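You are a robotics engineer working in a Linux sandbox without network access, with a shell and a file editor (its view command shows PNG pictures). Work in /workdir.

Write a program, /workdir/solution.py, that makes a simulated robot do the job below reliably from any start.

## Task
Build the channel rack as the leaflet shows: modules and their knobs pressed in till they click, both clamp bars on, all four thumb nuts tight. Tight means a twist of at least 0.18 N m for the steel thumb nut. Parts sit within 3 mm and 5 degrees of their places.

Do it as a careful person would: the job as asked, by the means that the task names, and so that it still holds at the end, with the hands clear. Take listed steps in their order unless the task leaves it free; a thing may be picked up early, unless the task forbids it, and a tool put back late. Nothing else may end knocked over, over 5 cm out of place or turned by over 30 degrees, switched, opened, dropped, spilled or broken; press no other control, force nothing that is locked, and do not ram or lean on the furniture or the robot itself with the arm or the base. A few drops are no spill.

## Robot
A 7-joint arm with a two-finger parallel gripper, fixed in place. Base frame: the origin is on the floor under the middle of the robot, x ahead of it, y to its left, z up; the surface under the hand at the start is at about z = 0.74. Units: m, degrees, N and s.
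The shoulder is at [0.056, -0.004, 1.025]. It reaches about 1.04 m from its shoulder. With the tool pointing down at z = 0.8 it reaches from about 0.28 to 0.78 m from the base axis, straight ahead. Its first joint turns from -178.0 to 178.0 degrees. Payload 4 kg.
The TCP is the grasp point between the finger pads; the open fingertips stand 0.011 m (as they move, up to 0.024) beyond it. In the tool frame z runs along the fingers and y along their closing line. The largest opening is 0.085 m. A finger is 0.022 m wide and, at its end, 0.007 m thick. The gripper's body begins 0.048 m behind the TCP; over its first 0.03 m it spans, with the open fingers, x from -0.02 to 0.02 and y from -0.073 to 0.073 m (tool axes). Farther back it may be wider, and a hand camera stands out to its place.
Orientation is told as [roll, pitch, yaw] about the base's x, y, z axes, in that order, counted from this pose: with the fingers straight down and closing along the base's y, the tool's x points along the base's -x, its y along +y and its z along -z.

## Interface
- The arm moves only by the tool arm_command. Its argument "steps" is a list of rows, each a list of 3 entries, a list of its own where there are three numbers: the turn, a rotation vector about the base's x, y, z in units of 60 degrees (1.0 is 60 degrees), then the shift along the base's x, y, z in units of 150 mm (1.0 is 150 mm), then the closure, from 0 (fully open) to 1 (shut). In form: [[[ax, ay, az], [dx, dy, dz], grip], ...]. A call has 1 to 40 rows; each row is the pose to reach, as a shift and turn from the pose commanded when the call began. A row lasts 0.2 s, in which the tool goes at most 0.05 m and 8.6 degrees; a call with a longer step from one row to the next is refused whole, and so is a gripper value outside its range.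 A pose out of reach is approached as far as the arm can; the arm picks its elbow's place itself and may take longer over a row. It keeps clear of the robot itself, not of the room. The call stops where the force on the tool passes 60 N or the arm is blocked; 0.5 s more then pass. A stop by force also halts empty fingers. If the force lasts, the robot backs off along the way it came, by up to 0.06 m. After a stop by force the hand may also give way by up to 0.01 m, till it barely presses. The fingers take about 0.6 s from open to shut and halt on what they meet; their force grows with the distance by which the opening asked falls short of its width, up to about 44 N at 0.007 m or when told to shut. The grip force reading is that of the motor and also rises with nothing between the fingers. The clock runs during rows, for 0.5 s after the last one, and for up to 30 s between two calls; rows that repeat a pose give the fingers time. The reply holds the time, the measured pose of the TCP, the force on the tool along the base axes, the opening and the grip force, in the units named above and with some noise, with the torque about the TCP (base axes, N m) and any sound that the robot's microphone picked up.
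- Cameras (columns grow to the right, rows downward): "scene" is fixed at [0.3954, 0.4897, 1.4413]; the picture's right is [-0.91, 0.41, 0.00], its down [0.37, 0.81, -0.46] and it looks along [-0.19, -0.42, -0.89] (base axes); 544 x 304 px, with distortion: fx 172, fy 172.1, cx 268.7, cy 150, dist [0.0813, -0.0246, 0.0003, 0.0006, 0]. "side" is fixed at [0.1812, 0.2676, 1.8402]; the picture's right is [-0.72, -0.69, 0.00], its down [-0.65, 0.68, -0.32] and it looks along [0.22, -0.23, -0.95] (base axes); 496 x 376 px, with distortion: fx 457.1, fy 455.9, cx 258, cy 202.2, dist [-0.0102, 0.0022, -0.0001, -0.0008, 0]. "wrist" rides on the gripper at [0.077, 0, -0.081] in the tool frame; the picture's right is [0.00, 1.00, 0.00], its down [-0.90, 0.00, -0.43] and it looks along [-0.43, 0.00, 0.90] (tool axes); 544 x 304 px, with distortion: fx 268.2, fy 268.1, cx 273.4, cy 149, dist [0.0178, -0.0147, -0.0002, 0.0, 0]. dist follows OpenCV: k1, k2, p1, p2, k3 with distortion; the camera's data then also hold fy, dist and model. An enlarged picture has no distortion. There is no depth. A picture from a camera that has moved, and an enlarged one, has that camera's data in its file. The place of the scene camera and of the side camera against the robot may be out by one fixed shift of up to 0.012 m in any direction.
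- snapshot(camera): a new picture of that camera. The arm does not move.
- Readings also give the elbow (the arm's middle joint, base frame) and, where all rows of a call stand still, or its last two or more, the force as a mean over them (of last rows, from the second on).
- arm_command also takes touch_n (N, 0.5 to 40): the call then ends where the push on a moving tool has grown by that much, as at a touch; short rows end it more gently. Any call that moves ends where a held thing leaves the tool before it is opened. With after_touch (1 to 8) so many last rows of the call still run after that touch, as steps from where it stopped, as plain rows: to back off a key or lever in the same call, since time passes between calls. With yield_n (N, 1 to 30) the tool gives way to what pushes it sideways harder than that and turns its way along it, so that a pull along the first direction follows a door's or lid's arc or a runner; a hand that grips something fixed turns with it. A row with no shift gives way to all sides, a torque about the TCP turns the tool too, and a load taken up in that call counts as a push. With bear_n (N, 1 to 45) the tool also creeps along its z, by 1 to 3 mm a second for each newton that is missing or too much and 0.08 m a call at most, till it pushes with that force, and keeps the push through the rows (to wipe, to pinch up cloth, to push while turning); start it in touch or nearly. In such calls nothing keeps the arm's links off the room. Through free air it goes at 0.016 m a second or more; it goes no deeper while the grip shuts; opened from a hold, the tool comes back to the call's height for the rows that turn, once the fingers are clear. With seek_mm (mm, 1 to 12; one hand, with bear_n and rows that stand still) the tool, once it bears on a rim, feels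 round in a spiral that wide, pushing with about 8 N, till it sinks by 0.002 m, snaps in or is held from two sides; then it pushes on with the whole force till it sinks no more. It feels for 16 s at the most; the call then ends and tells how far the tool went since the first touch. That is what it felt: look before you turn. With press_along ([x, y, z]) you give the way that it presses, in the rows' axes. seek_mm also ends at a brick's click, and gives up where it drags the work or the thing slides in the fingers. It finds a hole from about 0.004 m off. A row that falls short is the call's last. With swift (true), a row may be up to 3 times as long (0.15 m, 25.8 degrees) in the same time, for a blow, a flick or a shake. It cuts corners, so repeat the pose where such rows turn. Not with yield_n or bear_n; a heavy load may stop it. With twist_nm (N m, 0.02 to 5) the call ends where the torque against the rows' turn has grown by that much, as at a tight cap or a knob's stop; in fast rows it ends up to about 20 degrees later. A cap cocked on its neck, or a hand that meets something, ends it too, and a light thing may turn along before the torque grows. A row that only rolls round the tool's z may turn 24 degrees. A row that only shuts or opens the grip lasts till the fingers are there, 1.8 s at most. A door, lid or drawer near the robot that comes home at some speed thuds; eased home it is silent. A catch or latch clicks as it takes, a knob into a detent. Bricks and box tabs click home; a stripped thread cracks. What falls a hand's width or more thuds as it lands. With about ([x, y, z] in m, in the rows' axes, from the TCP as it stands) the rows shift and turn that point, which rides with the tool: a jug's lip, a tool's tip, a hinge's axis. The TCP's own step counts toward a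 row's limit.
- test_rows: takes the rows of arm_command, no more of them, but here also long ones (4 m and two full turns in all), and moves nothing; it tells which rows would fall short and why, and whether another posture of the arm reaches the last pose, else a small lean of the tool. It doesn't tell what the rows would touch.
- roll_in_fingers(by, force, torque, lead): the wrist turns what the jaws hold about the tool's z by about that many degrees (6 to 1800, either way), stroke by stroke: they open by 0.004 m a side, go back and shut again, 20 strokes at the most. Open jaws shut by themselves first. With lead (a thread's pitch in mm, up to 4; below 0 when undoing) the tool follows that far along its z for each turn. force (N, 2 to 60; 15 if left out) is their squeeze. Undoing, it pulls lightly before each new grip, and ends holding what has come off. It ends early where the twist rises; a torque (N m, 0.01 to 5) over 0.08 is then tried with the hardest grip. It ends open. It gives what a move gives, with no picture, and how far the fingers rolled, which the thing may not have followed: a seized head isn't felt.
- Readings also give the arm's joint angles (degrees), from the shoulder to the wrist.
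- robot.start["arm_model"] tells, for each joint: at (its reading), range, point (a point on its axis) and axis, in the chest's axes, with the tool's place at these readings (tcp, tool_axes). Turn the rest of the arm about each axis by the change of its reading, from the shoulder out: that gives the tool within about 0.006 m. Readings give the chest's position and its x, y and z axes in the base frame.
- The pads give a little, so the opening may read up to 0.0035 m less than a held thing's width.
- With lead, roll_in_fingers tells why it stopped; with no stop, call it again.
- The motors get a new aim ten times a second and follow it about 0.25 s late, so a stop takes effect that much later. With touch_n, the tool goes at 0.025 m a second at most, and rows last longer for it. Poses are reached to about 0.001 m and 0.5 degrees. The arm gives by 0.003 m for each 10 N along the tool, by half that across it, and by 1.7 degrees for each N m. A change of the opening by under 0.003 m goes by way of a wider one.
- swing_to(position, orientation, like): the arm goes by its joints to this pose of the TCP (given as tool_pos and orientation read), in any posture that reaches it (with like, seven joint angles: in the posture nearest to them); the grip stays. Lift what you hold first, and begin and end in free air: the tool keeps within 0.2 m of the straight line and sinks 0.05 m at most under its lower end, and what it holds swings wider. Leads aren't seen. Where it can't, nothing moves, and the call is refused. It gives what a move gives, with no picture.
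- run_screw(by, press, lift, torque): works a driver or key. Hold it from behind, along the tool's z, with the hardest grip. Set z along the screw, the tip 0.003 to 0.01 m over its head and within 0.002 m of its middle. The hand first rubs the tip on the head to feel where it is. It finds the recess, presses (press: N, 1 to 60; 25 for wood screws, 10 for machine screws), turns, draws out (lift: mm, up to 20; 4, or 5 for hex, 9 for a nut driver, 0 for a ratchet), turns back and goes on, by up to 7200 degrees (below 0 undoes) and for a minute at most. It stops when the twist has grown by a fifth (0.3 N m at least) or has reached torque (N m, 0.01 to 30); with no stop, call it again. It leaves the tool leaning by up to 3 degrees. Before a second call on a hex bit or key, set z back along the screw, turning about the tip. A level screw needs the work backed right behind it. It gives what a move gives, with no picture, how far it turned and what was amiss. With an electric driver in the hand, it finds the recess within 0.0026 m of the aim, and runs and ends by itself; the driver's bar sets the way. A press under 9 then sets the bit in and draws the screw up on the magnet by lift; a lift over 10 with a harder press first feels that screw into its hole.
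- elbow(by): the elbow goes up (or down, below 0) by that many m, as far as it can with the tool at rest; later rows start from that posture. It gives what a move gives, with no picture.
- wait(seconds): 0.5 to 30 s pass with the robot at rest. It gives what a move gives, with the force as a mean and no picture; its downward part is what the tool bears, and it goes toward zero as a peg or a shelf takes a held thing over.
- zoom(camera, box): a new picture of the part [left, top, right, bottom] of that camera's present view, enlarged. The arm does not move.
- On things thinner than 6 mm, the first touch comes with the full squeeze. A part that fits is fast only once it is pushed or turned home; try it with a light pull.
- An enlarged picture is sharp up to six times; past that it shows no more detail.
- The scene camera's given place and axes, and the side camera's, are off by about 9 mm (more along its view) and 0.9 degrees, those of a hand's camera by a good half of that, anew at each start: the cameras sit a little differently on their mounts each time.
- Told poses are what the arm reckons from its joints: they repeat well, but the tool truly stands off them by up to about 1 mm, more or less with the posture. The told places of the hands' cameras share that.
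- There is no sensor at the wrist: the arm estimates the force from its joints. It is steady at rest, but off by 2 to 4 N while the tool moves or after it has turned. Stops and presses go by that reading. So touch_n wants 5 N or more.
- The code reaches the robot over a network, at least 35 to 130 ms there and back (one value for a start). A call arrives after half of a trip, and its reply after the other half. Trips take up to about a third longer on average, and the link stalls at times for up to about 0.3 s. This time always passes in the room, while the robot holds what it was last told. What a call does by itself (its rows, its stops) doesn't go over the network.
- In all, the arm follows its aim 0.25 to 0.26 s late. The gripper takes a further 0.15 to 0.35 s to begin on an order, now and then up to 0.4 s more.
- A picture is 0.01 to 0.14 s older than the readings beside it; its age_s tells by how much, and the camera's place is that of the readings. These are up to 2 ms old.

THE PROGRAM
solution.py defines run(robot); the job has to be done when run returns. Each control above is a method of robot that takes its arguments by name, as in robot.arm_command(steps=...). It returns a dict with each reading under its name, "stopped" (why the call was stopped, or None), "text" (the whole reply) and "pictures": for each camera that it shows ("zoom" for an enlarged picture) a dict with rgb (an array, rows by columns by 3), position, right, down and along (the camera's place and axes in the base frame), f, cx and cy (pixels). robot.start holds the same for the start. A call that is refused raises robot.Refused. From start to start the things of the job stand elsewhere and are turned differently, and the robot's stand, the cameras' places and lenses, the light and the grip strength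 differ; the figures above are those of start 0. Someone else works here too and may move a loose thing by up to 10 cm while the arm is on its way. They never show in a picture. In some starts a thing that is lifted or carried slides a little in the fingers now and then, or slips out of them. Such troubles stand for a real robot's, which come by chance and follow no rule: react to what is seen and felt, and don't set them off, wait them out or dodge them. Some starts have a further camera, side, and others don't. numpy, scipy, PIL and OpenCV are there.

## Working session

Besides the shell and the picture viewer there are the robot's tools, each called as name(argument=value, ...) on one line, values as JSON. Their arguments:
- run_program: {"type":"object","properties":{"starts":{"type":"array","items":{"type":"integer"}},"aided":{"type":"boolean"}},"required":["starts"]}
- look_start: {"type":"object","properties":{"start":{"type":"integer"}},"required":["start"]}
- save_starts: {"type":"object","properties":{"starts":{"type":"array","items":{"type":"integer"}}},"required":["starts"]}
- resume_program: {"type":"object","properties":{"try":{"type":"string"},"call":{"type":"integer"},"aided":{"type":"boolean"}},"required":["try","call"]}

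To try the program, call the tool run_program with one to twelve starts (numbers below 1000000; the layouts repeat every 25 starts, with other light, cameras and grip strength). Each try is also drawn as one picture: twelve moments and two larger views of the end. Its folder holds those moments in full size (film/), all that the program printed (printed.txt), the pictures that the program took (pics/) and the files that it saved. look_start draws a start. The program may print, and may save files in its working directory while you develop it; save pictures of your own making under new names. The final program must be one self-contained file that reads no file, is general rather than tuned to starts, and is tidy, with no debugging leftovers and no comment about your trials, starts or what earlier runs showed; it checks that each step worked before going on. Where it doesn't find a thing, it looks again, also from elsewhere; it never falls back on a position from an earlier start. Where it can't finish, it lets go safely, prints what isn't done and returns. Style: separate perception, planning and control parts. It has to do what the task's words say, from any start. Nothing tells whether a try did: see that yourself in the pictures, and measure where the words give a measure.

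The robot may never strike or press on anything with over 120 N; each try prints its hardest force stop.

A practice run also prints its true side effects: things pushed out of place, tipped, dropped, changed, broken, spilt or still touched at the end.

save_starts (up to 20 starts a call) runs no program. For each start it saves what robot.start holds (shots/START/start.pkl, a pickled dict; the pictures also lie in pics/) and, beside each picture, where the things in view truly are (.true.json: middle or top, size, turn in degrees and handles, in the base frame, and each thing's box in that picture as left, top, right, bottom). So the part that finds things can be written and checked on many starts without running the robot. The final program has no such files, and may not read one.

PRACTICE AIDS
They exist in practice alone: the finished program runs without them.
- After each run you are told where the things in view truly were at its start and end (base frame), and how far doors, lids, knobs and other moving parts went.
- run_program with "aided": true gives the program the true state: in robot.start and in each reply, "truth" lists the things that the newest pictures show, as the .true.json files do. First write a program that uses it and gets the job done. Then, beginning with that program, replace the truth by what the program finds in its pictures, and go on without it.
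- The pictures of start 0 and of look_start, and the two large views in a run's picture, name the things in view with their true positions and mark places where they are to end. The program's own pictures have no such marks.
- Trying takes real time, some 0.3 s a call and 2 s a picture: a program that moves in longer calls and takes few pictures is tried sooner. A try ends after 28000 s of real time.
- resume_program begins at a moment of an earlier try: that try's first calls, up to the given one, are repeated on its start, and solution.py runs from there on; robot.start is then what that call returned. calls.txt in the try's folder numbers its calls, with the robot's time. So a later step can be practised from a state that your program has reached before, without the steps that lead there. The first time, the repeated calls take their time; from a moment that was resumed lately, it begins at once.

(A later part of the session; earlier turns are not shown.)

View /workdir/view/a.png

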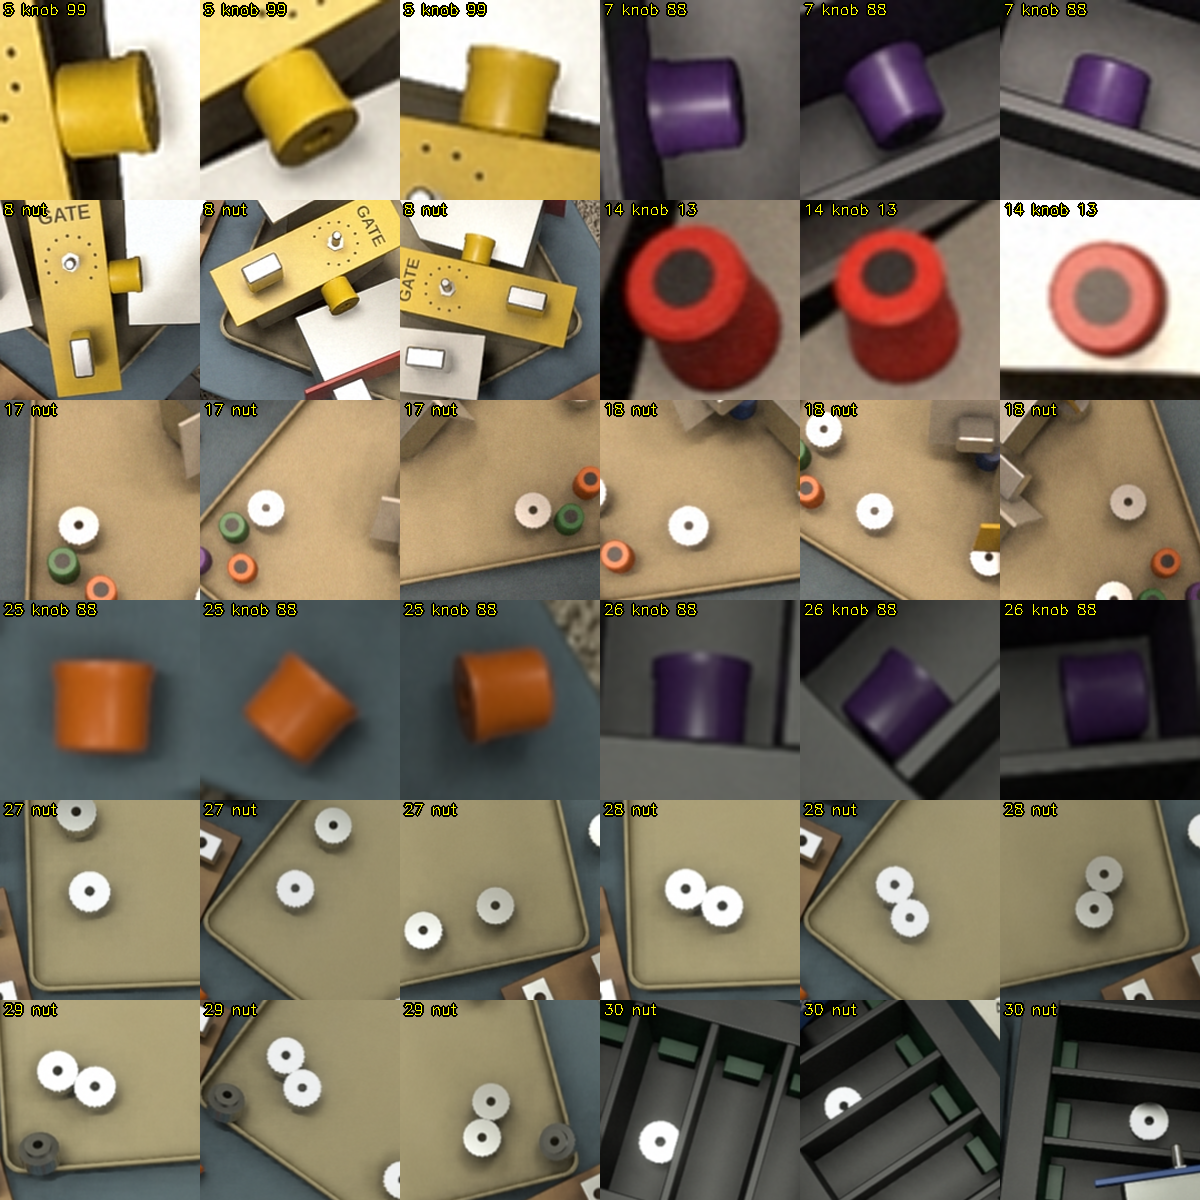

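```bash
cd /workdir && wc -l src/*.py && cat mk.sh && cat main.py && cat src/00_head.py src/10_parts.py
```

```text
   102 src/00_head.py
   249 src/10_parts.py
   481 src/20_vision.py
   111 src/30_kin.py
   395 src/40_plan.py
   167 src/50_arm.py
   328 src/60_job.py
   254 src/70_build.py
  2087 total
#!/bin/bash
# usage: mk.sh experiment.py [state.pkl]
cat src/*.py tools/hooks.py > solution.py
if [ -n "$2" ]; then python3 - "$2" >> solution.py <<'P'
import sys,base64,pickle
b=open(sys.argv[1],'rb').read(); print('STATE=pickle.loads(base64.b64decode(%r))'%base64.b64encode(b)); print('resume at call',pickle.loads(b)['calls'],file=sys.stderr)
P
fi
cat $1 >> solution.py; python3 -m py_compile solution.py


_run=run
def run(robot):
    try: _run(Tap(robot))
    except Exception as e: log(traceback.format_exc()); print(repr(e))
"""Builds the channel rack: seven modules, six knobs, two clamp bars and four thumb nuts.

The file has four parts: geometry and part drawings, perception, planning, and control.
Lengths are in metres and angles in degrees unless a name says otherwise. A pose is a 4x4 matrix.
"""
import contextlib
import itertools
from dataclasses import dataclass, replace

import cv2
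import numpy as np
from scipy.optimize import least_squares, linear_sum_assignment
from scipy.spatial.transform import Rotation

# ======================================================================================
# Geometry
# ======================================================================================

MM = 0.001
UP = np.array([0.0, 0.0, 1.0])


def pose(rotation=np.eye(3), position=(0.0, 0.0, 0.0)):
    out = np.eye(4)
    out[:3, :3] = rotation
    out[:3, 3] = position
    return out


def shift(x=0.0, y=0.0, z=0.0):
    return pose(position=(x, y, z))


def turn(axis, degrees):
    """Pose that turns about the named axis."""
    c, s = np.cos(np.radians(degrees)), np.sin(np.radians(degrees))
    i = ("xyz".index(axis) + 1) % 3
    j = (i + 1) % 3
    out = np.eye(4)
    out[i, i], out[i, j], out[j, i], out[j, j] = c, -s, s, c
    return out


def upright(position, yaw=0.0):
    return shift(*position) @ turn("z", yaw)


def inverse(frame):
    return pose(frame[:3, :3].T, -frame[:3, :3].T @ frame[:3, 3])


def apply(frame, points):
    return np.asarray(points, float) @ frame[:3, :3].T + frame[:3, 3]


def from_twist(twist):
    """Pose from a shift and a rotation vector in radians."""
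    return pose(cv2.Rodrigues(np.array(twist[3:], float))[0], twist[:3])


def to_twist(frame):
    return np.r_[frame[:3, 3], Rotation.from_matrix(frame[:3, :3]).as_rotvec()]


def unit(vectors):
    return vectors / np.maximum(np.linalg.norm(vectors, axis=-1, keepdims=True), 1e-12)


def wrap(degrees):
    return (degrees + 180.0) % 360.0 - 180.0


def bearing(vector):
    return float(np.degrees(np.arctan2(vector[1], vector[0])))


def yaw_of(frame):
    return bearing(frame[:3, 0])


def tilt_of(frame):
    return float(np.degrees(np.arccos(np.clip(frame[2, 2], -1.0, 1.0))))


def apart(a, b):
    """Horizontal distance between two poses."""
    return float(np.linalg.norm(a[:2, 3] - b[:2, 3]))


def angle_between(a, b):
    return float(np.degrees(np.linalg.norm(to_twist(inverse(a) @ b)[3:])))


def raised(frame, height):
    return shift(z=height) @ frame


def hand_pose(position, heading, lean=0.0):
    """Tool pose with the camera toward `heading` and the fingers swung that way by `lean`."""
    return upright(position, heading) @ turn("y", -lean) @ turn("x", 180.0)


# ======================================================================================
# Drawings of the parts and of the hand
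# ======================================================================================
# Rack frame: middle of its top face, x along the row as read from the front, y to the back.
# A module's frame is the middle of its face plate, y toward the label. Knobs, bars and nuts have
# theirs in the middle of the top face.

LEAFLET_ORDER = ("white", "red", "yellow", "blue", "orange", "purple", "green")
KNOB_COLOURS = LEAFLET_ORDER[1:]

TABLE_HEIGHT = 0.74

RACK = np.array([354.0, 144.0, 63.0]) * MM
SLOT = np.array([38.0, 102.0]) * MM
SLOT_PITCH = 42 * MM
STUD_AT = np.array([162.0, 60.0]) * MM
STUD_RADIUS, STUD_HEIGHT = 3 * MM, 27 * MM
COLLAR_RADIUS, COLLAR_HEIGHT = 8 * MM, 3 * MM

PLATE = np.array([41.0, 128.0, 3.0]) * MM
MODULE_BODY = np.array([37.0, 100.0]) * MM
MODULE_HEIGHT = 53 * MM
HANDLE = np.array([12.0, 24.0, 22.0]) * MM
HANDLE_Y = -34 * MM
SHAFT_Y, SHAFT_RADIUS, SHAFT_HEIGHT = 18 * MM, 3 * MM, 13 * MM
DIAL_Y, DIAL_RADIUS, DOT_RADIUS = 18.2 * MM, 14.6 * MM, 0.95 * MM
LAMP_Y, LAMP_RADIUS = 24.2 * MM, 3.9 * MM

KNOB_RADIUS, KNOB_FACE_RADIUS, KNOB_CAP_RADIUS, KNOB_HEIGHT = 10 * MM, 8.5 * MM, 5 * MM, 18 * MM
BAR = np.array([348.0, 16.0, 10.0]) * MM
BAR_HOLE_RADIUS = 4.2 * MM
REST, BATTEN, BATTEN_X = np.array([360.0, 90.0, 8.0]) * MM, np.array([10.0, 90.0, 8.0]) * MM, 100 * MM
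BAR_REST_HEIGHT = REST[2] + BATTEN[2] + BAR[2]
NUT_RADIUS, NUT_FACE_RADIUS, NUT_HOLE_RADIUS = 12.9 * MM, 12.5 * MM, 3.2 * MM
NUT_HEIGHT, KNURL_HEIGHT, THREAD_PITCH, THREAD_TRAVEL = 15 * MM, 11 * MM, 1 * MM, 6 * MM
TRAY, TRAY_WALL, TRAY_FLOOR = np.array([235.0, 335.0, 12.0]) * MM, 2.5 * MM, 4 * MM
LEAFLET, LEAFLET_SLOPE = np.array([424.0, 305.0]) * MM, 60.0

FULL_OPENING = 85.3 * MM
FINGER_HALF_WIDTH = 11 * MM
CAMERA_MOUNT = shift(0.077, 0.0, -0.0812) @ turn("y", -25.5) @ turn("z", 90.0)


def slot_x(index):
    return (index - 3) * SLOT_PITCH


def fingertip(opening):
    """How far the fingertips stand beyond the grasp point; the linkage swings them out as they shut."""
    return float(np.sqrt(0.0575 ** 2 - (0.037 - (FULL_OPENING - opening) / 2) ** 2)) - 0.033


def both_sides(blocks):
    return np.array(blocks + [((low[0], -high[1], low[2]), (high[0], -low[1], high[2])) for low, high in blocks])


def finger_blocks(opening):
    """Boxes (low corner, high corner) in the tool frame that enclose both fingers."""
    tip, half = fingertip(opening), opening / 2
    return both_sides([((-0.011, half, tip - 0.018), (0.011, half + 0.0072, tip)),
                       ((-0.011, half, tip - 0.038), (0.011, half + 0.0135, tip - 0.018)),
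                       ((-0.0145, half + 0.002, tip - 0.046), (0.0145, half + 0.022, tip - 0.038)),
                       ((-0.020, 0.006 + half / 2, -0.075), (0.020, half + 0.033, tip - 0.045))])


def body_blocks(opening):
    """Boxes for the rest of the hand: finger links, palm, camera and wrist."""
    tip, half = fingertip(opening), opening / 2
    links = both_sides([((-0.020, 0.0, -0.095), (0.020, 0.046 + 0.55 * half, tip - 0.062)),
                        ((-0.020, 0.0, -0.095), (0.020, 0.064 + 0.1 * half, tip - 0.080))])
    return np.concatenate([links, [((-0.038, -0.048, -0.170), (0.038, 0.048, -0.075)),
                                   ((0.035, -0.065, -0.135), (0.110, 0.065, -0.060)),
                                   ((-0.055, -0.055, -0.360), (0.055, 0.055, -0.170))]])


def hand_blocks(opening):
    return np.concatenate([finger_blocks(opening), body_blocks(opening)])


def centred(size, x=0.0, y=0.0, top=0.0):
    """A box of the given size whose top face has its middle at the given place."""
    return (x - size[0] / 2, y - size[1] / 2, top - size[2]), (x + size[0] / 2, y + size[1] / 2, top)


BLOCKS = {
    "module": np.array([centred(PLATE), centred((*MODULE_BODY, MODULE_HEIGHT)), centred(HANDLE, 0, HANDLE_Y, HANDLE[2]),
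                        centred((2 * SHAFT_RADIUS, 2 * SHAFT_RADIUS, SHAFT_HEIGHT), 0, SHAFT_Y, SHAFT_HEIGHT)]),
    "knob": np.array([centred((2 * KNOB_RADIUS, 2 * KNOB_RADIUS, KNOB_HEIGHT))]),
    "nut": np.array([centred((2 * NUT_RADIUS, 2 * NUT_RADIUS, NUT_HEIGHT))]),
    "bar": np.array([centred(BAR)]),
}
HEIGHT = {"module": MODULE_HEIGHT, "knob": KNOB_HEIGHT, "nut": NUT_HEIGHT, "bar": BAR[2]}
FITTED_HEIGHT = {"module": PLATE[2], "knob": PLATE[2] + 3 * MM + KNOB_HEIGHT, "bar": PLATE[2] + BAR[2],
                 "nut": PLATE[2] + BAR[2] + NUT_HEIGHT}


def corners(low, high):
    return np.array(list(itertools.product(*zip(low, high))))


def extent(kind, frame, margin=10 * MM):
    """The corners of a box round a part."""
    return apply(frame, corners(BLOCKS[kind][:, 0].min(axis=0) - margin, BLOCKS[kind][:, 1].max(axis=0) + margin))


# An outline is an array with a point and the edge's direction there in each row.


def line(a, b, step=2 * MM):
    a, b = np.array(a, float), np.array(b, float)
    count = max(2, int(np.linalg.norm(b - a) / step))
    where = (np.arange(count)[:, None] + 0.5) / count
    return np.c_[a + where * (b - a), np.tile(unit(b - a), (count, 1))]


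def rectangle(width, depth, x=0.0, y=0.0, z=0.0, step=2 * MM, trim=1.5 * MM):
    w, d = width / 2, depth / 2
    return np.vstack([line((x - w + trim, y + s * d, z), (x + w - trim, y + s * d, z), step) for s in (-1, 1)]
                     + [line((x + s * w, y - d + trim, z), (x + s * w, y + d - trim, z), step) for s in (-1, 1)])


def circle(radius, x=0.0, y=0.0, z=0.0, count=40):
    angle = np.linspace(0, 2 * np.pi, count, endpoint=False)
    c, s, o = np.cos(angle), np.sin(angle), np.zeros(count)
    return np.c_[x + radius * c, y + radius * s, z + o, -s, c, o]


def facing(outline, eye, centre=(0.0, 0.0)):
    """The rows of a closed level outline whose outer side is turned to the eye."""
    normal = np.c_[outline[:, 4], -outline[:, 3]]
    normal *= np.sign(np.sum(normal * (outline[:, :2] - centre), axis=1))[:, None]
    return np.sum(normal * (eye[:2] - outline[:, :2]), axis=1) > 0


def flanks(radius, x, y, low, high, eye, step=1 * MM):
    """The two sides of an upright cylinder as the eye sees them."""
    toward = eye[:2] - (x, y)
    if np.linalg.norm(toward) < 0.2 * abs(eye[2] - high):
        return np.zeros((0, 6))
    side = radius * unit(np.array([-toward[1], toward[0]]))
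    return np.vstack([line((x + s * side[0], y + s * side[1], low), (x + s * side[0], y + s * side[1], high), step)
                      for s in (-1, 1)])


def hidden(points, eye, low, high):
    """Which points a box hides from the eye."""
    ray = eye - points
    ray = np.where(np.abs(ray) < 1e-9, 1e-9, ray)
    a, b = (np.array(low) - points) / ray, (np.array(high) - points) / ray
    enter, leave = np.minimum(a, b).max(axis=1), np.maximum(a, b).min(axis=1)
    return (enter < leave) & (leave > 1e-3) & (enter < 1.0)


def plate_outline(eye):
    return rectangle(*PLATE[:2])


def module_outline(eye):
    top, bottom = rectangle(*PLATE[:2]), rectangle(*PLATE[:2], z=-PLATE[2])
    edges = np.vstack([top, bottom[facing(bottom, eye)]])
    low, high = np.array([-7 * MM, HANDLE_Y - 13 * MM, 0.0]), np.array([7 * MM, HANDLE_Y + 13 * MM, HANDLE[2] + MM])
    return edges[~hidden(edges[:, :3], eye, low, high)]


def handle_outline(eye):
    return rectangle(*(HANDLE[:2] - 0.6 * MM), y=HANDLE_Y, z=HANDLE[2] - 0.3 * MM, step=1 * MM)


def whole_module_outline(eye):
    return np.vstack([module_outline(eye), handle_outline(eye)])


def dial_outline(eye):
    dots = [circle(DOT_RADIUS, DIAL_RADIUS * np.sin(angle), DIAL_Y + DIAL_RADIUS * np.cos(angle), count=8)
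            for angle in np.radians(np.linspace(-135.0, 135.0, 11))]
    return np.vstack(dots)


def lamp_outline(eye):
    return circle(LAMP_RADIUS, y=LAMP_Y, count=48)


def joined(*shapes):
    return lambda eye: np.vstack([shape(eye) for shape in shapes])


def placed(shape, frame):
    """The outline of a shape that stands at `frame`."""
    def outline(eye):
        rows = shape(apply(inverse(frame), eye))
        return np.c_[apply(frame, rows[:, :3]), rows[:, 3:] @ frame[:3, :3].T]
    return outline


def knob_face_outline(eye):
    return np.vstack([circle(KNOB_CAP_RADIUS), circle(9.4 * MM)])


def nut_face_outline(eye):
    return np.vstack([circle(NUT_HOLE_RADIUS), circle(NUT_FACE_RADIUS)])


def knob_outline(eye):
    rim = circle(KNOB_RADIUS, z=-1.5 * MM)
    return np.vstack([circle(KNOB_CAP_RADIUS), circle(KNOB_FACE_RADIUS, count=24), rim[~facing(rim, eye)],
                      flanks(KNOB_RADIUS, 0.0, 0.0, -KNOB_HEIGHT, -2 * MM, eye, 2 * MM)])


def nut_outline(eye):
    return np.vstack([circle(NUT_HOLE_RADIUS, count=32), circle(NUT_FACE_RADIUS, count=48),
                      flanks(NUT_RADIUS, 0.0, 0.0, -KNURL_HEIGHT, 0.0, eye, 2 * MM)])


def bar_outline(eye):
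    ends = [line((s * BAR[0] / 2, -6.5 * MM, 0), (s * BAR[0] / 2, 6.5 * MM, 0), 1 * MM) for s in (-1, 1)]
    holes = [circle(BAR_HOLE_RADIUS, x=s * STUD_AT[0], count=28) for s in (-1, 1)]
    return np.vstack([rectangle(*BAR[:2], step=4 * MM)] + ends + holes)


def tray_outline(eye):
    return np.vstack([rectangle(*(TRAY[:2] - inset), step=4 * MM, trim=12 * MM) for inset in (0.0, 2 * TRAY_WALL)])


def leaflet_outline(eye):
    return rectangle(*LEAFLET, y=LEAFLET[1] / 2, step=4 * MM)


def rack_outline(filled=(), knobs=(), bars=()):
    """Outline of the rack with modules and knobs in the given slots and bars on the given sides (-1 is the front)."""
    case = [rectangle(*RACK[:2], step=3 * MM)]
    case += [rectangle(*SLOT, x=slot_x(i), step=3 * MM) for i in range(7) if i not in filled]
    case += [circle(COLLAR_RADIUS, sx * STUD_AT[0], sy * STUD_AT[1], COLLAR_HEIGHT, 24)
             for sx in (-1, 1) for sy in (-1, 1) if sy not in bars]
    case += [rectangle(*PLATE[:2], x=slot_x(i), z=PLATE[2], step=6 * MM) for i in filled]
    case += [circle(radius, slot_x(i), SHAFT_Y, FITTED_HEIGHT["knob"], 16)
             for i in knobs for radius in (KNOB_CAP_RADIUS, KNOB_FACE_RADIUS)]
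    edges = np.vstack(case)
    covers = [((-BAR[0] / 2, s * STUD_AT[1] - BAR[1] / 2, 0.0), (BAR[0] / 2, s * STUD_AT[1] + BAR[1] / 2, 14 * MM))
              for s in bars]
    covers += [centred((17 * MM, 17 * MM, KNOB_HEIGHT), slot_x(i), SHAFT_Y, FITTED_HEIGHT["knob"] - MM) for i in knobs]

    def outline(eye):
        seen = np.ones(len(edges), bool)
        for low, high in covers:
            seen &= ~hidden(edges[:, :3], eye, low, high)
        return edges[seen]
    return outline
```

```bash
cd /workdir && cat src/20_vision.py | head -520
```

```text
# ======================================================================================
# Perception
# ======================================================================================


class View:
    """One undistorted picture of the hand camera, with the hand's pose when it was taken."""

    def __init__(self, picture, opening, correction=None):
        axes = np.c_[picture["right"], picture["down"], picture["along"]]
        self.told = pose(Rotation.from_matrix(axes).as_matrix(), picture["position"])
        self.tool = self.told @ inverse(CAMERA_MOUNT)
        self.rgb = np.ascontiguousarray(picture["rgb"], np.float32)
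        self.f, self.centre = float(picture["f"]), np.array([picture["cx"], picture["cy"]], float)
        self.opening = opening
        self.calibrate(correction)

    def calibrate(self, correction):
        """Applies the camera's true seat on its mount and masks the fingers."""
        self.camera = self.told if correction is None else self.told @ correction
        self.eye = self.camera[:3, 3]
        self.clear = np.ones(self.rgb.shape[:2], np.uint8)
        margin = 9 * MM if correction is None else 1.2 * MM
        for low, high in finger_blocks(self.opening):
            self.cover(self.tool, low - margin, high + margin)

    def cover(self, frame, low, high):
        """Masks what a box hides."""
        pixels, depth = self.project(apply(frame, corners(low, high)))
        if depth.min() > 0.005:
            cv2.fillConvexPoly(self.clear, cv2.convexHull(np.clip(pixels, -2e4, 2e4).astype(np.int32)), 0)

    def project(self, points):
        local = (np.asarray(points) - self.eye) @ self.camera[:3, :3]
        depth = local[..., 2]
        return self.centre + self.f * local[..., :2] / np.maximum(depth, 1e-3)[..., None], depth

    def sample(self, pixels, image=None):
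        """Colours at the given pixels (rows by columns by 2) and whether they are in clear view."""
        grid = np.clip(pixels, -1e4, 1e4).astype(np.float32)
        colours = cv2.remap(self.rgb if image is None else image, grid, None, cv2.INTER_LINEAR,
                            borderMode=cv2.BORDER_REPLICATE)
        return colours, cv2.remap(self.clear, grid, None, cv2.INTER_NEAREST) > 0

    def colours(self, frame, points):
        """Colours of those points of a frame that are in clear view."""
        colours, clear = self.sample(self.project(apply(frame, points))[0][None])
        return colours[clear]

    def pixel_size(self, point):
        return float(max(self.project(point)[1], 0.02)) / self.f

    def rectify(self, frame, half_x, half_y, cell):
        """The picture laid onto the frame's xy plane; rows run along y and the middle is its origin."""
        xs = np.arange(-round(half_x / cell), round(half_x / cell) + 1) * cell
        ys = np.arange(-round(half_y / cell), round(half_y / cell) + 1) * cell
        plane = frame[:3, 3] + xs[None, :, None] * frame[:3, 0] + ys[:, None, None] * frame[:3, 1]
        blur = 0.45 * cell / self.pixel_size(frame[:3, 3])
        image = cv2.GaussianBlur(self.rgb, (0, 0), blur) if blur > 0.5 else self.rgb
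        pixels, depth = self.project(plane)
        colours, clear = self.sample(pixels, image)
        return colours, clear & (depth > 0.02)


def edge_field(image, clear):
    """Per cell, the edge's direction as a doubled-angle vector whose length saturates at 1."""
    smooth = cv2.GaussianBlur(image, (0, 0), 0.7)
    gx, gy = cv2.Sobel(smooth, cv2.CV_32F, 1, 0) / 8, cv2.Sobel(smooth, cv2.CV_32F, 0, 1) / 8
    xx, yy, xy = (gx * gx).sum(axis=2), (gy * gy).sum(axis=2), (gx * gy).sum(axis=2)
    inner = cv2.erode(clear.astype(np.uint8), np.ones((3, 3), np.uint8)) > 0
    grain = np.median((xx + yy)[inner]) if inner.any() else 0.0
    weight = inner / (xx + yy + np.clip(12.0 * grain, 16.0, 150.0))
    return np.dstack([(xx - yy) * weight, 2 * xy * weight]).astype(np.float32)


def match_scores(edges, outline, eye, cell):
    """How well the outline, shifted to each cell, lies on edges of its own direction (-1 to 1)."""
    def flatten(points):
        return eye[:2] + (points[:, :2] - eye[:2]) * (eye[2] / (eye[2] - points[:, 2]))[:, None]

    spots = flatten(outline[:, :3])
    along = flatten(outline[:, :3] + 1e-4 * outline[:, 3:]) - spots
    doubled = 2 * np.arctan2(along[:, 1], along[:, 0]) + np.pi
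    reach = np.ceil(np.abs(spots).max(axis=0) / cell).astype(int) + 1
    kernel = np.zeros((2 * reach[1] + 2, 2 * reach[0] + 2, 2), np.float32)
    place = spots / cell + reach
    base = np.floor(place).astype(int)
    for offset in itertools.product((0, 1), repeat=2):
        share = np.prod(1 - np.abs(place - base - offset), axis=1) / len(spots)
        np.add.at(kernel, (base[:, 1] + offset[1], base[:, 0] + offset[0]),
                  share[:, None] * np.c_[np.cos(doubled), np.sin(doubled)])
    return sum(cv2.filter2D(edges[..., k], -1, kernel[..., k], anchor=tuple(int(r) for r in reach),
                            borderType=cv2.BORDER_CONSTANT) for k in (0, 1))


def search(views, shape, guess, radius, yaws=(0.0,), cell=None, count=1, spacing=20 * MM):
    """The best places of a shape in the guess's plane, as (score, pose), best first."""
    eye = apply(inverse(guess), views[0].eye)
    radius = np.broadcast_to(radius, 2)
    outlines = []
    for yaw in yaws:
        spin = turn("z", yaw)
        outline = shape(apply(inverse(spin), eye))
        outlines.append(np.c_[apply(spin, outline[:, :3]), apply(spin, outline[:, 3:])])
    half = np.abs(np.vstack(outlines)[:, :2]).max(axis=0) + 6 * MM + radius
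    cell = cell or max(0.9 * views[0].pixel_size(guess[:3, 3]), half.max() / 220, 0.3 * MM)
    planes = [view.rectify(guess, half[0], half[1], cell) for view in views]
    edges = sum(edge_field(*plane) for plane in planes)
    edges /= np.maximum(np.sum([clear for _, clear in planes], axis=0), 1)[..., None]
    best, best_yaw = np.full(edges.shape[:2], -1.0, np.float32), np.zeros(edges.shape[:2], np.float32)
    for yaw, outline in zip(yaws, outlines):
        scores = match_scores(edges, outline, eye, cell)
        best_yaw[scores > best] = yaw
        best = np.maximum(best, scores)
    ys, xs = (np.indices(best.shape) - np.array(best.shape)[:, None, None] // 2) * cell
    best[(np.abs(xs) > radius[0] + cell / 2) | (np.abs(ys) > radius[1] + cell / 2)] = -1.0
    found = []
    for _ in range(count):
        at = np.unravel_index(np.argmax(best), best.shape)
        found.append((float(best[at]), guess @ upright((xs[at], ys[at], 0.0), float(best_yaw[at]))))
        best[np.hypot(xs - xs[at], ys - ys[at]) < spacing] = -1.0
    return found


@dataclass
class Fit:
    """A fitted pose, the share of the visible outline that lies on edges, and the pictures' information."""
    pose: np.ndarray
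    support: float
    seen: float
    information: np.ndarray


def edge_offsets(view, outline, frame, reach):
    """For each visible outline point: the offset to the nearest edge, its weight and its Jacobian."""
    points = apply(frame, outline[:, :3])
    pixels, depth = view.project(points)
    along = view.project(points + 1e-4 * outline[:, 3:] @ frame[:3, :3].T)[0] - pixels
    along = unit(along)
    normal = np.c_[-along[:, 1], along[:, 0]]
    size = np.maximum(depth, 0.02) / view.f
    span = max(3, int(np.ceil(reach / np.median(size)))) + 3
    steps = np.arange(-span, span + 1.0)
    grid = pixels[:, None] + steps[None, :, None] * normal[:, None]
    strips = [view.sample(grid + side * along[:, None]) for side in (-1.5, 0.0, 1.5)]
    visible = strips[1][1][:, span - 3:span + 4].all(axis=1) & (depth > 0.02)
    slope = cv2.filter2D(sum(strip for strip, _ in strips) / 3, -1, np.array([[-1, -2.5, 0, 2.5, 1]], np.float32) / 9,
                         borderType=cv2.BORDER_REPLICATE)
    strength = np.linalg.norm(slope, axis=2) * strips[1][1]
    left, middle, right = strength[:, :-2], strength[:, 1:-1], strength[:, 2:]
    peak = (middle >= left) & (middle > right) & (middle > 3.0)
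    where = steps[1:-1] + 0.5 * (left - right) / np.minimum(left - 2 * middle + right, -1e-6)
    width = np.maximum(reach / size, 1.2)[:, None]
    merit = peak * np.sqrt(middle) * np.exp(-0.5 * np.minimum((where / width) ** 2, 50.0)) * (np.abs(where) < 2 * width)
    rows, chosen = np.arange(len(points)), merit.argmax(axis=1)
    contrast = middle[rows, chosen]
    weight = (merit[rows, chosen] > 0) * contrast / (contrast + 8.0)

    slant = np.sum(normal * (pixels - view.centre), axis=1) / view.f
    push = (np.c_[normal, -slant] @ view.camera[:3, :3].T @ frame[:3, :3]) / size[:, None]
    jacobian = np.c_[push, np.cross(outline[:, :3], push)]
    offset = np.where(weight > 0, where[rows, chosen], 0.0)
    return offset[visible], weight[visible], jacobian[visible], size[visible]


def fit_pose(views, shape, start, spread, prior=None, reaches=(1.5 * MM, 0.8 * MM, 0.5 * MM, 0.35 * MM)):
    """Refines a pose on the edges in the pictures.

    `spread` tells how far it may differ from `prior`: x, y, z in mm and three turns in degrees.
    """
    prior = start if prior is None else prior
    stiffness = np.diag(1 / np.r_[np.array(spread[:3]) * MM, np.radians(spread[3:])] ** 2)
    frame, support, seen, information = start, 0.0, 0.0, np.zeros((6, 6))
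    for reach in reaches:
        outlines = [shape(apply(inverse(frame), view.eye)) for view in views]
        parts = [edge_offsets(view, outline, frame, reach) for view, outline in zip(views, outlines)]
        offset, weight, jacobian, size = (np.concatenate(column) for column in zip(*parts))
        if len(offset) < 8:
            return Fit(frame, 0.0, 0.0, np.zeros((6, 6)))
        scale = np.maximum(0.5 * reach / size, 0.5)
        noise = np.maximum(0.4 * MM / size, 1.0)
        drift, step = to_twist(inverse(prior) @ frame), np.zeros(6)
        for _ in range(5):
            trust = weight / (1 + ((offset - jacobian @ step) / scale) ** 2) / noise ** 2
            information = jacobian.T @ (jacobian * trust[:, None])
            step = np.linalg.solve(information + stiffness, jacobian.T @ (trust * offset) - stiffness @ drift)
        frame = frame @ from_twist(step)
        support = float(np.mean((weight > 0) & (np.abs(offset - jacobian @ step) < np.maximum(noise, reach / size))))
        seen = len(offset) / max(len(outline) for outline in outlines)
    return Fit(frame, support, seen, information)


def calibrate_hand_camera(views, fits):
    """The camera's seat on its mount and the rack's pose, from fits of the rack in several views."""
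    slack = np.diag(np.r_[[0.4 * MM] * 3, [0.0015] * 3] ** 2)
    seen = [inverse(view.camera) @ fit.pose for view, fit in zip(views, fits)]
    whiteners = [np.linalg.cholesky(np.linalg.inv(4 * np.linalg.inv(fit.information) + slack)).T for fit in fits]
    first = upright(fits[0].pose[:3, 3], yaw_of(fits[0].pose))

    def unpack(x):
        return from_twist(x[:6] * 1e-3), first @ from_twist(np.r_[x[6:9], 0.0, 0.0, x[9]] * 1e-3)

    def misfit(x):
        correction, rack = unpack(x)
        return np.concatenate([whiten @ to_twist(inverse(view.told @ correction @ local) @ rack)
                               for view, local, whiten in zip(views, seen, whiteners)] + [x[:3] / 6.0, x[3:6] / 12.0])

    solution = least_squares(misfit, np.zeros(10), loss="soft_l1", f_scale=2.0)
    return *unpack(solution.x), float(np.sqrt(np.mean(solution.fun ** 2)))


# ---- Finding the parts ---------------------------------------------------------------


@dataclass(eq=False)
class Thing:
    """A part as last seen: its kind, pose, colour name, mean colour and how well it matched."""
    kind: str
    pose: np.ndarray
    rgb: np.ndarray
    quality: float
    colour: str = ""

    def __str__(self):
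        return f"{self.colour} {self.kind}".strip()


def ground_point(view, height, pixel):
    ray = view.camera[:3, :3] @ np.r_[(np.array(pixel) - view.centre) / view.f, 1.0]
    return view.eye + ray * (height - view.eye[2]) / min(ray[2], -0.3)


def field_of_view(view, height):
    """The middle (as a level pose) and half sizes of what the view shows at the given height."""
    rows, columns = view.clear.shape
    middle = upright(ground_point(view, height, (columns / 2, rows / 2)), yaw_of(view.camera))
    ends = apply(inverse(middle), [ground_point(view, height, p) for p in corners((0, 0), (columns, rows))])
    low, high = np.clip(ends.min(axis=0), -0.4, 0.4), np.clip(ends.max(axis=0), -0.4, 0.4)
    return middle @ shift(*(low + high) / 2), (high - low)[:2] / 2


def showing(views, frame, points, share=0.7):
    """The views that show most of the given points."""
    return [view for view in views if len(view.colours(frame, points)) >= share * len(points)]


def chroma(rgb):
    return (np.max(rgb, axis=-1) - np.min(rgb, axis=-1)) / (np.max(rgb, axis=-1) + 10.0)


def hue(rgb):
    return float(cv2.cvtColor(np.array([[rgb]], np.float32), cv2.COLOR_RGB2HSV)[0, 0, 0])


def paint(views, frame, points):
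    """The colour at the points in the view with the least glare, and how evenly they are coloured."""
    samples = [view.colours(frame, points) for view in views]
    samples = [sample for sample in samples if len(sample) > len(points) / 3]
    if not samples:
        return np.zeros(3), 0.0
    middles = [np.median(sample, axis=0) for sample in samples]
    even = [np.mean(np.linalg.norm(sample - middle, axis=1) < 18 + 0.16 * np.linalg.norm(middle))
            for sample, middle in zip(samples, middles)]
    return max(middles, key=chroma), float(np.median(even))


def distinct(candidates, spacing):
    """The best of (score, pose) pairs that lie at least `spacing` apart."""
    kept = []
    for score, frame in sorted(candidates, key=lambda candidate: -candidate[0]):
        if all(apart(frame, other) > spacing for _, other in kept):
            kept.append((score, frame))
    return kept


def ring(radius, count=20):
    return circle(radius, count=count)[:, :3]


PAINT_SPOTS = {
    "module": MM * np.array([(x, y, 0) for x in (-16, 16) for y in range(-60, 11, 10)]
                            + [(x, y, 0) for x in (-16, -8, 0, 8, 16) for y in (60, -12, -59)]),
    "knob": ring(7.2 * MM),
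    "nut": np.vstack([ring(6 * MM), ring(10 * MM)]),
    "bar": MM * np.array([(x, y, 0) for x in range(-150, 151, 20) for y in (-4, 4)]),
}


def check_module(views, score, frame):
    """The module at a candidate place, with its way round read from the handle, or None."""
    views = showing(views, frame, PAINT_SPOTS["module"], 0.6)
    if paint(views, frame, PAINT_SPOTS["module"])[1] < 0.5:
        return None
    frame = fit_pose(views, plate_outline, frame, (10, 10, 1, 1, 1, 5), reaches=(3 * MM, 2 * MM, MM)).pose
    rgb, even = paint(views, frame, PAINT_SPOTS["module"])
    if even < 0.75:
        return None
    ways = [frame, frame @ turn("z", 180.0)]
    handles = [max(search([view], handle_outline, way, 2.5 * MM, cell=0.8 * MM)[0][0] for view in views)
               for way in ways]
    fit = fit_pose(views, whole_module_outline, ways[int(np.argmax(handles))], (10, 10, 0.5, 0.5, 0.5, 5),
                   reaches=(1.5 * MM, MM))
    if max(handles) < 0.35 or abs(handles[0] - handles[1]) < 0.15 or fit.support < 0.6:
        return None
    return Thing("module", fit.pose, rgb, (score + even + fit.support + max(handles)) / 4)


def check_round(kind, views, score, frame):
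    """The knob or nut at a candidate place, or None."""
    views = showing(views, frame, PAINT_SPOTS[kind], 0.8)
    if not views:
        return None
    fit = fit_pose(views, knob_outline if kind == "knob" else nut_outline, frame, (5, 5, 1, 0.01, 0.01, 0.01),
                   reaches=(2 * MM, MM, MM))
    rgb, even = paint(views, fit.pose, PAINT_SPOTS[kind])
    if kind == "knob":
        plausible = score > 0.62 and fit.support > 0.55 and chroma(rgb) > 0.12
    else:
        plausible = score > 0.75 and fit.support > 0.4 and chroma(rgb) < 0.24
    return Thing(kind, fit.pose, rgb, (score + even + fit.support) / 3) if plausible and even > 0.7 else None


def find_things(kind, views, table):
    """The upright modules, knobs or nuts that the views show, best first."""
    shape, yaws, cell = {"module": (plate_outline, np.arange(0.0, 180.0, 4.0), 2 * MM),
                         "knob": (knob_face_outline, (0.0,), MM), "nut": (nut_face_outline, (0.0,), MM)}[kind]
    candidates = []
    for view in views:
        middle, radius = field_of_view(view, table + TRAY_FLOOR / 2 + HEIGHT[kind])
        candidates += search([view], shape, middle, radius, yaws, cell, count=8, spacing=15 * cell)
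    things = [check_module(views, score, frame) if kind == "module" else check_round(kind, views, score, frame)
              for score, frame in distinct([c for c in candidates if c[0] > 0.5], 3 * MM)]
    kept = []
    for thing in sorted(filter(None, things), key=lambda thing: -thing.quality):
        if all(apart(thing.pose, other.pose) > 17 * cell for other in kept):
            kept.append(thing)
    return kept


FINE = (1.2 * MM, 0.7 * MM, 0.45 * MM, 0.3 * MM)


def outline_of(thing):
    if thing.kind == "module":
        return joined(whole_module_outline, lamp_outline if thing.colour == "white" else dial_outline)
    return {"knob": knob_outline, "nut": nut_outline, "bar": bar_outline}[thing.kind]


def measure(shape, view, expected, radius, spread, turns=(0.0,)):
    """A fit of a shape that lies within `radius` of the expected pose."""
    _, start = search([view], shape, expected, radius, turns)[0]
    return fit_pose([view], shape, start, spread, reaches=FINE)


def likeliest_slide(view, shape, pads):
    """Where a shape that sat at `pads` fits the picture best after sliding and swinging between the fingers."""
    scale = min(1.0, view.pixel_size(pads[:3, 3]) / (0.55 * MM))
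    edges = edge_field(cv2.resize(view.rgb, None, fx=scale, fy=scale, interpolation=cv2.INTER_AREA),
                       cv2.resize(view.clear, None, fx=scale, fy=scale, interpolation=cv2.INTER_NEAREST))
    outline = shape(apply(inverse(pads), view.eye))
    offsets = MM * np.array([(x, 0.0, z) for x in np.arange(-9.0, 9.1, 0.75) for z in np.arange(-6.0, 14.1, 0.8)])
    best = (-np.inf, pads)
    for angle in np.arange(-21.0, 21.1, 1.5):
        swung = pads @ turn("y", angle)
        points = apply(swung, outline[:, :3])
        along = view.project(points + 1e-4 * outline[:, 3:] @ swung[:3, :3].T)[0] - view.project(points)[0]
        doubled = 2 * np.arctan2(along[:, 1], along[:, 0]) + np.pi
        pixels = (view.project(points + (offsets @ pads[:3, :3].T)[:, None])[0] + 0.5) * scale - 0.5
        met = cv2.remap(edges, np.clip(pixels, -1e4, 1e4).astype(np.float32), None, cv2.INTER_LINEAR)
        scores = np.mean(met[..., 0] * np.cos(doubled) + met[..., 1] * np.sin(doubled), axis=1)
        scores -= 0.5 * np.linalg.norm(offsets, axis=1) + abs(angle) / 1000
        if scores.max() > best[0]:
            best = (scores.max(), pads @ shift(*offsets[scores.argmax()]) @ turn("y", angle))
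    return best[1]


def measure_in_fingers(view, thing, seat):
    """A fit of a held part that was last known to sit at `seat` in the tool frame."""
    pads = view.tool @ shift(z=fingertip(view.opening) - 6 * MM)
    local = inverse(pads) @ view.tool @ seat
    shape = placed(outline_of(thing), local)
    swing = 1.5 if thing.kind in ("module", "bar") else 0.4
    radius = (0.0, 2 * MM) if thing.kind == "bar" else 2 * MM
    starts = [search([view], outline_of(thing), view.tool @ seat, radius)[0][1] @ inverse(local),
              likeliest_slide(view, shape, pads)]
    still, slid = (fit_pose([view], shape, start, (1, 1, give, 0.3, swing, 0.5), reaches=FINE)
                   for start, give in zip(starts, (0.4, 1.0)))
    fit = slid if slid.support > still.support + 0.08 else still
    return replace(fit, pose=fit.pose @ local)


def find_bars(views, near, radius, yaws):
    """The bars that lie level near the given pose."""
    bars = []
    for score, frame in search(views, bar_outline, near, radius, yaws, 1.5 * MM, count=2, spacing=18 * MM):
        fit = fit_pose(views, bar_outline, frame, (10, 10, 3, 0.01, 0.5, 5), reaches=(2 * MM, 1.5 * MM, 1.2 * MM))
        rgb, _ = paint(views, fit.pose, PAINT_SPOTS["bar"])
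        if score > 0.7 and fit.support > 0.7 and chroma(rgb) < 0.24:
            bars.append(Thing("bar", fit.pose, rgb, score))
    return bars


def find_rack(view, outline, near):
    """The best fit of the rack in the view, with its front toward the side of `near`'s front."""
    found = search([view], outline, near, (0.35, 0.2), np.arange(-90.0, 90.0, 2.0), 2.5 * MM, count=3)
    return max((fit_pose([view], outline, frame, (20, 20, 10, 1.5, 1.5, 3), reaches=np.array([4, 3, 2, 1.5, 1]) * MM)
                for _, frame in found), key=lambda fit: fit.support)


def find_trays(views, rack):
    """The poses of the trays' rims, at most one on either side of the rack."""
    trays = []
    for side in (-1, 1):
        middle = rack @ shift(side * 0.34, 0.0, TRAY[2] - RACK[2])
        score, frame = search(views, tray_outline, middle, (0.11, 0.15), np.arange(-24.0, 24.1, 0.5), 1.5 * MM)[0]
        near = showing(views, frame, tray_outline(None)[:, :3], 0.15)
        if score > 0.27 and near:
            starts = [frame @ shift(x * MM, y * MM) for x, y in itertools.product((-6, -3, 0, 3, 6), repeat=2)]
            fits = [fit_pose(near, tray_outline, start, (2, 2, 0.5, 0.01, 0.01, 1), reaches=(1.5 * MM, MM)) for start in starts]
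            trays.append(max(fits, key=lambda fit: fit.support).pose)
    return trays


class Room:
    """For each spot of the table, how far round it the pictures show plain, empty surface."""

    HALF, CELL = (0.6, 0.3), 2 * MM

    def __init__(self, views, rack):
        self.frame = rack @ shift(z=TRAY_FLOOR - RACK[2])
        planes = [view.rectify(self.frame, *self.HALF, self.CELL) for view in views]
        seen = np.sum([clear for _, clear in planes], axis=0)
        edges = sum(np.linalg.norm(edge_field(*plane), axis=2) for plane in planes) / np.maximum(seen, 1)
        plain = (cv2.GaussianBlur(edges, (0, 0), 1.0) < 0.22) & (seen > 0)
        self.radius = cv2.distanceTransform(plain.astype(np.uint8), cv2.DIST_L2, 5) * self.CELL

    def at(self, points):
        cells = np.round((apply(inverse(self.frame), points)[:, :2] + self.HALF) / self.CELL).astype(int)
        return self.radius[cells[:, 1], cells[:, 0]]


def find_leaflet(view, rack):
    """The pose of the leaflet's foot, or None."""
    guesses = [rack @ upright((0.0, y, -RACK[2]), yaw) @ turn("x", LEAFLET_SLOPE)
               for y in np.arange(0.09, 0.26, 0.012) for yaw in np.arange(-12.0, 12.1, 3.0)]
    _, frame = max((search([view], leaflet_outline, guess, (0.13, 6 * MM), cell=3 * MM)[0] for guess in guesses),
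                   key=lambda found: found[0])
    fit = fit_pose([view], leaflet_outline, frame, (30, 3, 30, 1, 8, 1), reaches=(8 * MM, 5 * MM, 3 * MM, 2 * MM, MM))
    return fit.pose if fit.support > 0.7 else None


HUES = {"red": 5.0, "orange": 23.0, "yellow": 48.0, "green": 122.0, "blue": 221.0, "purple": 276.0}


def washed_out(rgb):
    """Whether a warm colour is so bright that its hue can't be trusted."""
    return rgb[0] > 248.0 and chroma(rgb) > 0.1 and 30.0 < hue(rgb) < 70.0


def colour_cost(rgb, name):
    if name == "white":
        return 400.0 * max(chroma(rgb) - 0.15, 0.0) + 0.5 * max(120.0 - np.max(rgb), 0.0)
    return abs(wrap(hue(rgb) - HUES[name])) + 400.0 * max(0.24 - chroma(rgb), 0.0)


def name_colours(things, names):
    """Gives each name to at most one of the things, and returns those that got one."""
    others = [name for name in LEAFLET_ORDER if name not in names]
    things = [thing for thing in things if min(colour_cost(thing.rgb, name) for name in names)
              < min([colour_cost(thing.rgb, name) + 12.0 for name in others] + [60.0])]
    if not things:
        return []
    costs = np.array([[min(colour_cost(thing.rgb, name), 60.0) ** 2 + 400.0 * (1.0 - thing.quality) for name in names]
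                      for thing in things])
    named = []
    for row, column in zip(*linear_sum_assignment(costs)):
        if colour_cost(things[row].rgb, names[column]) < 60.0:
            things[row].colour = names[column]
            named.append(things[row])
    return named
```

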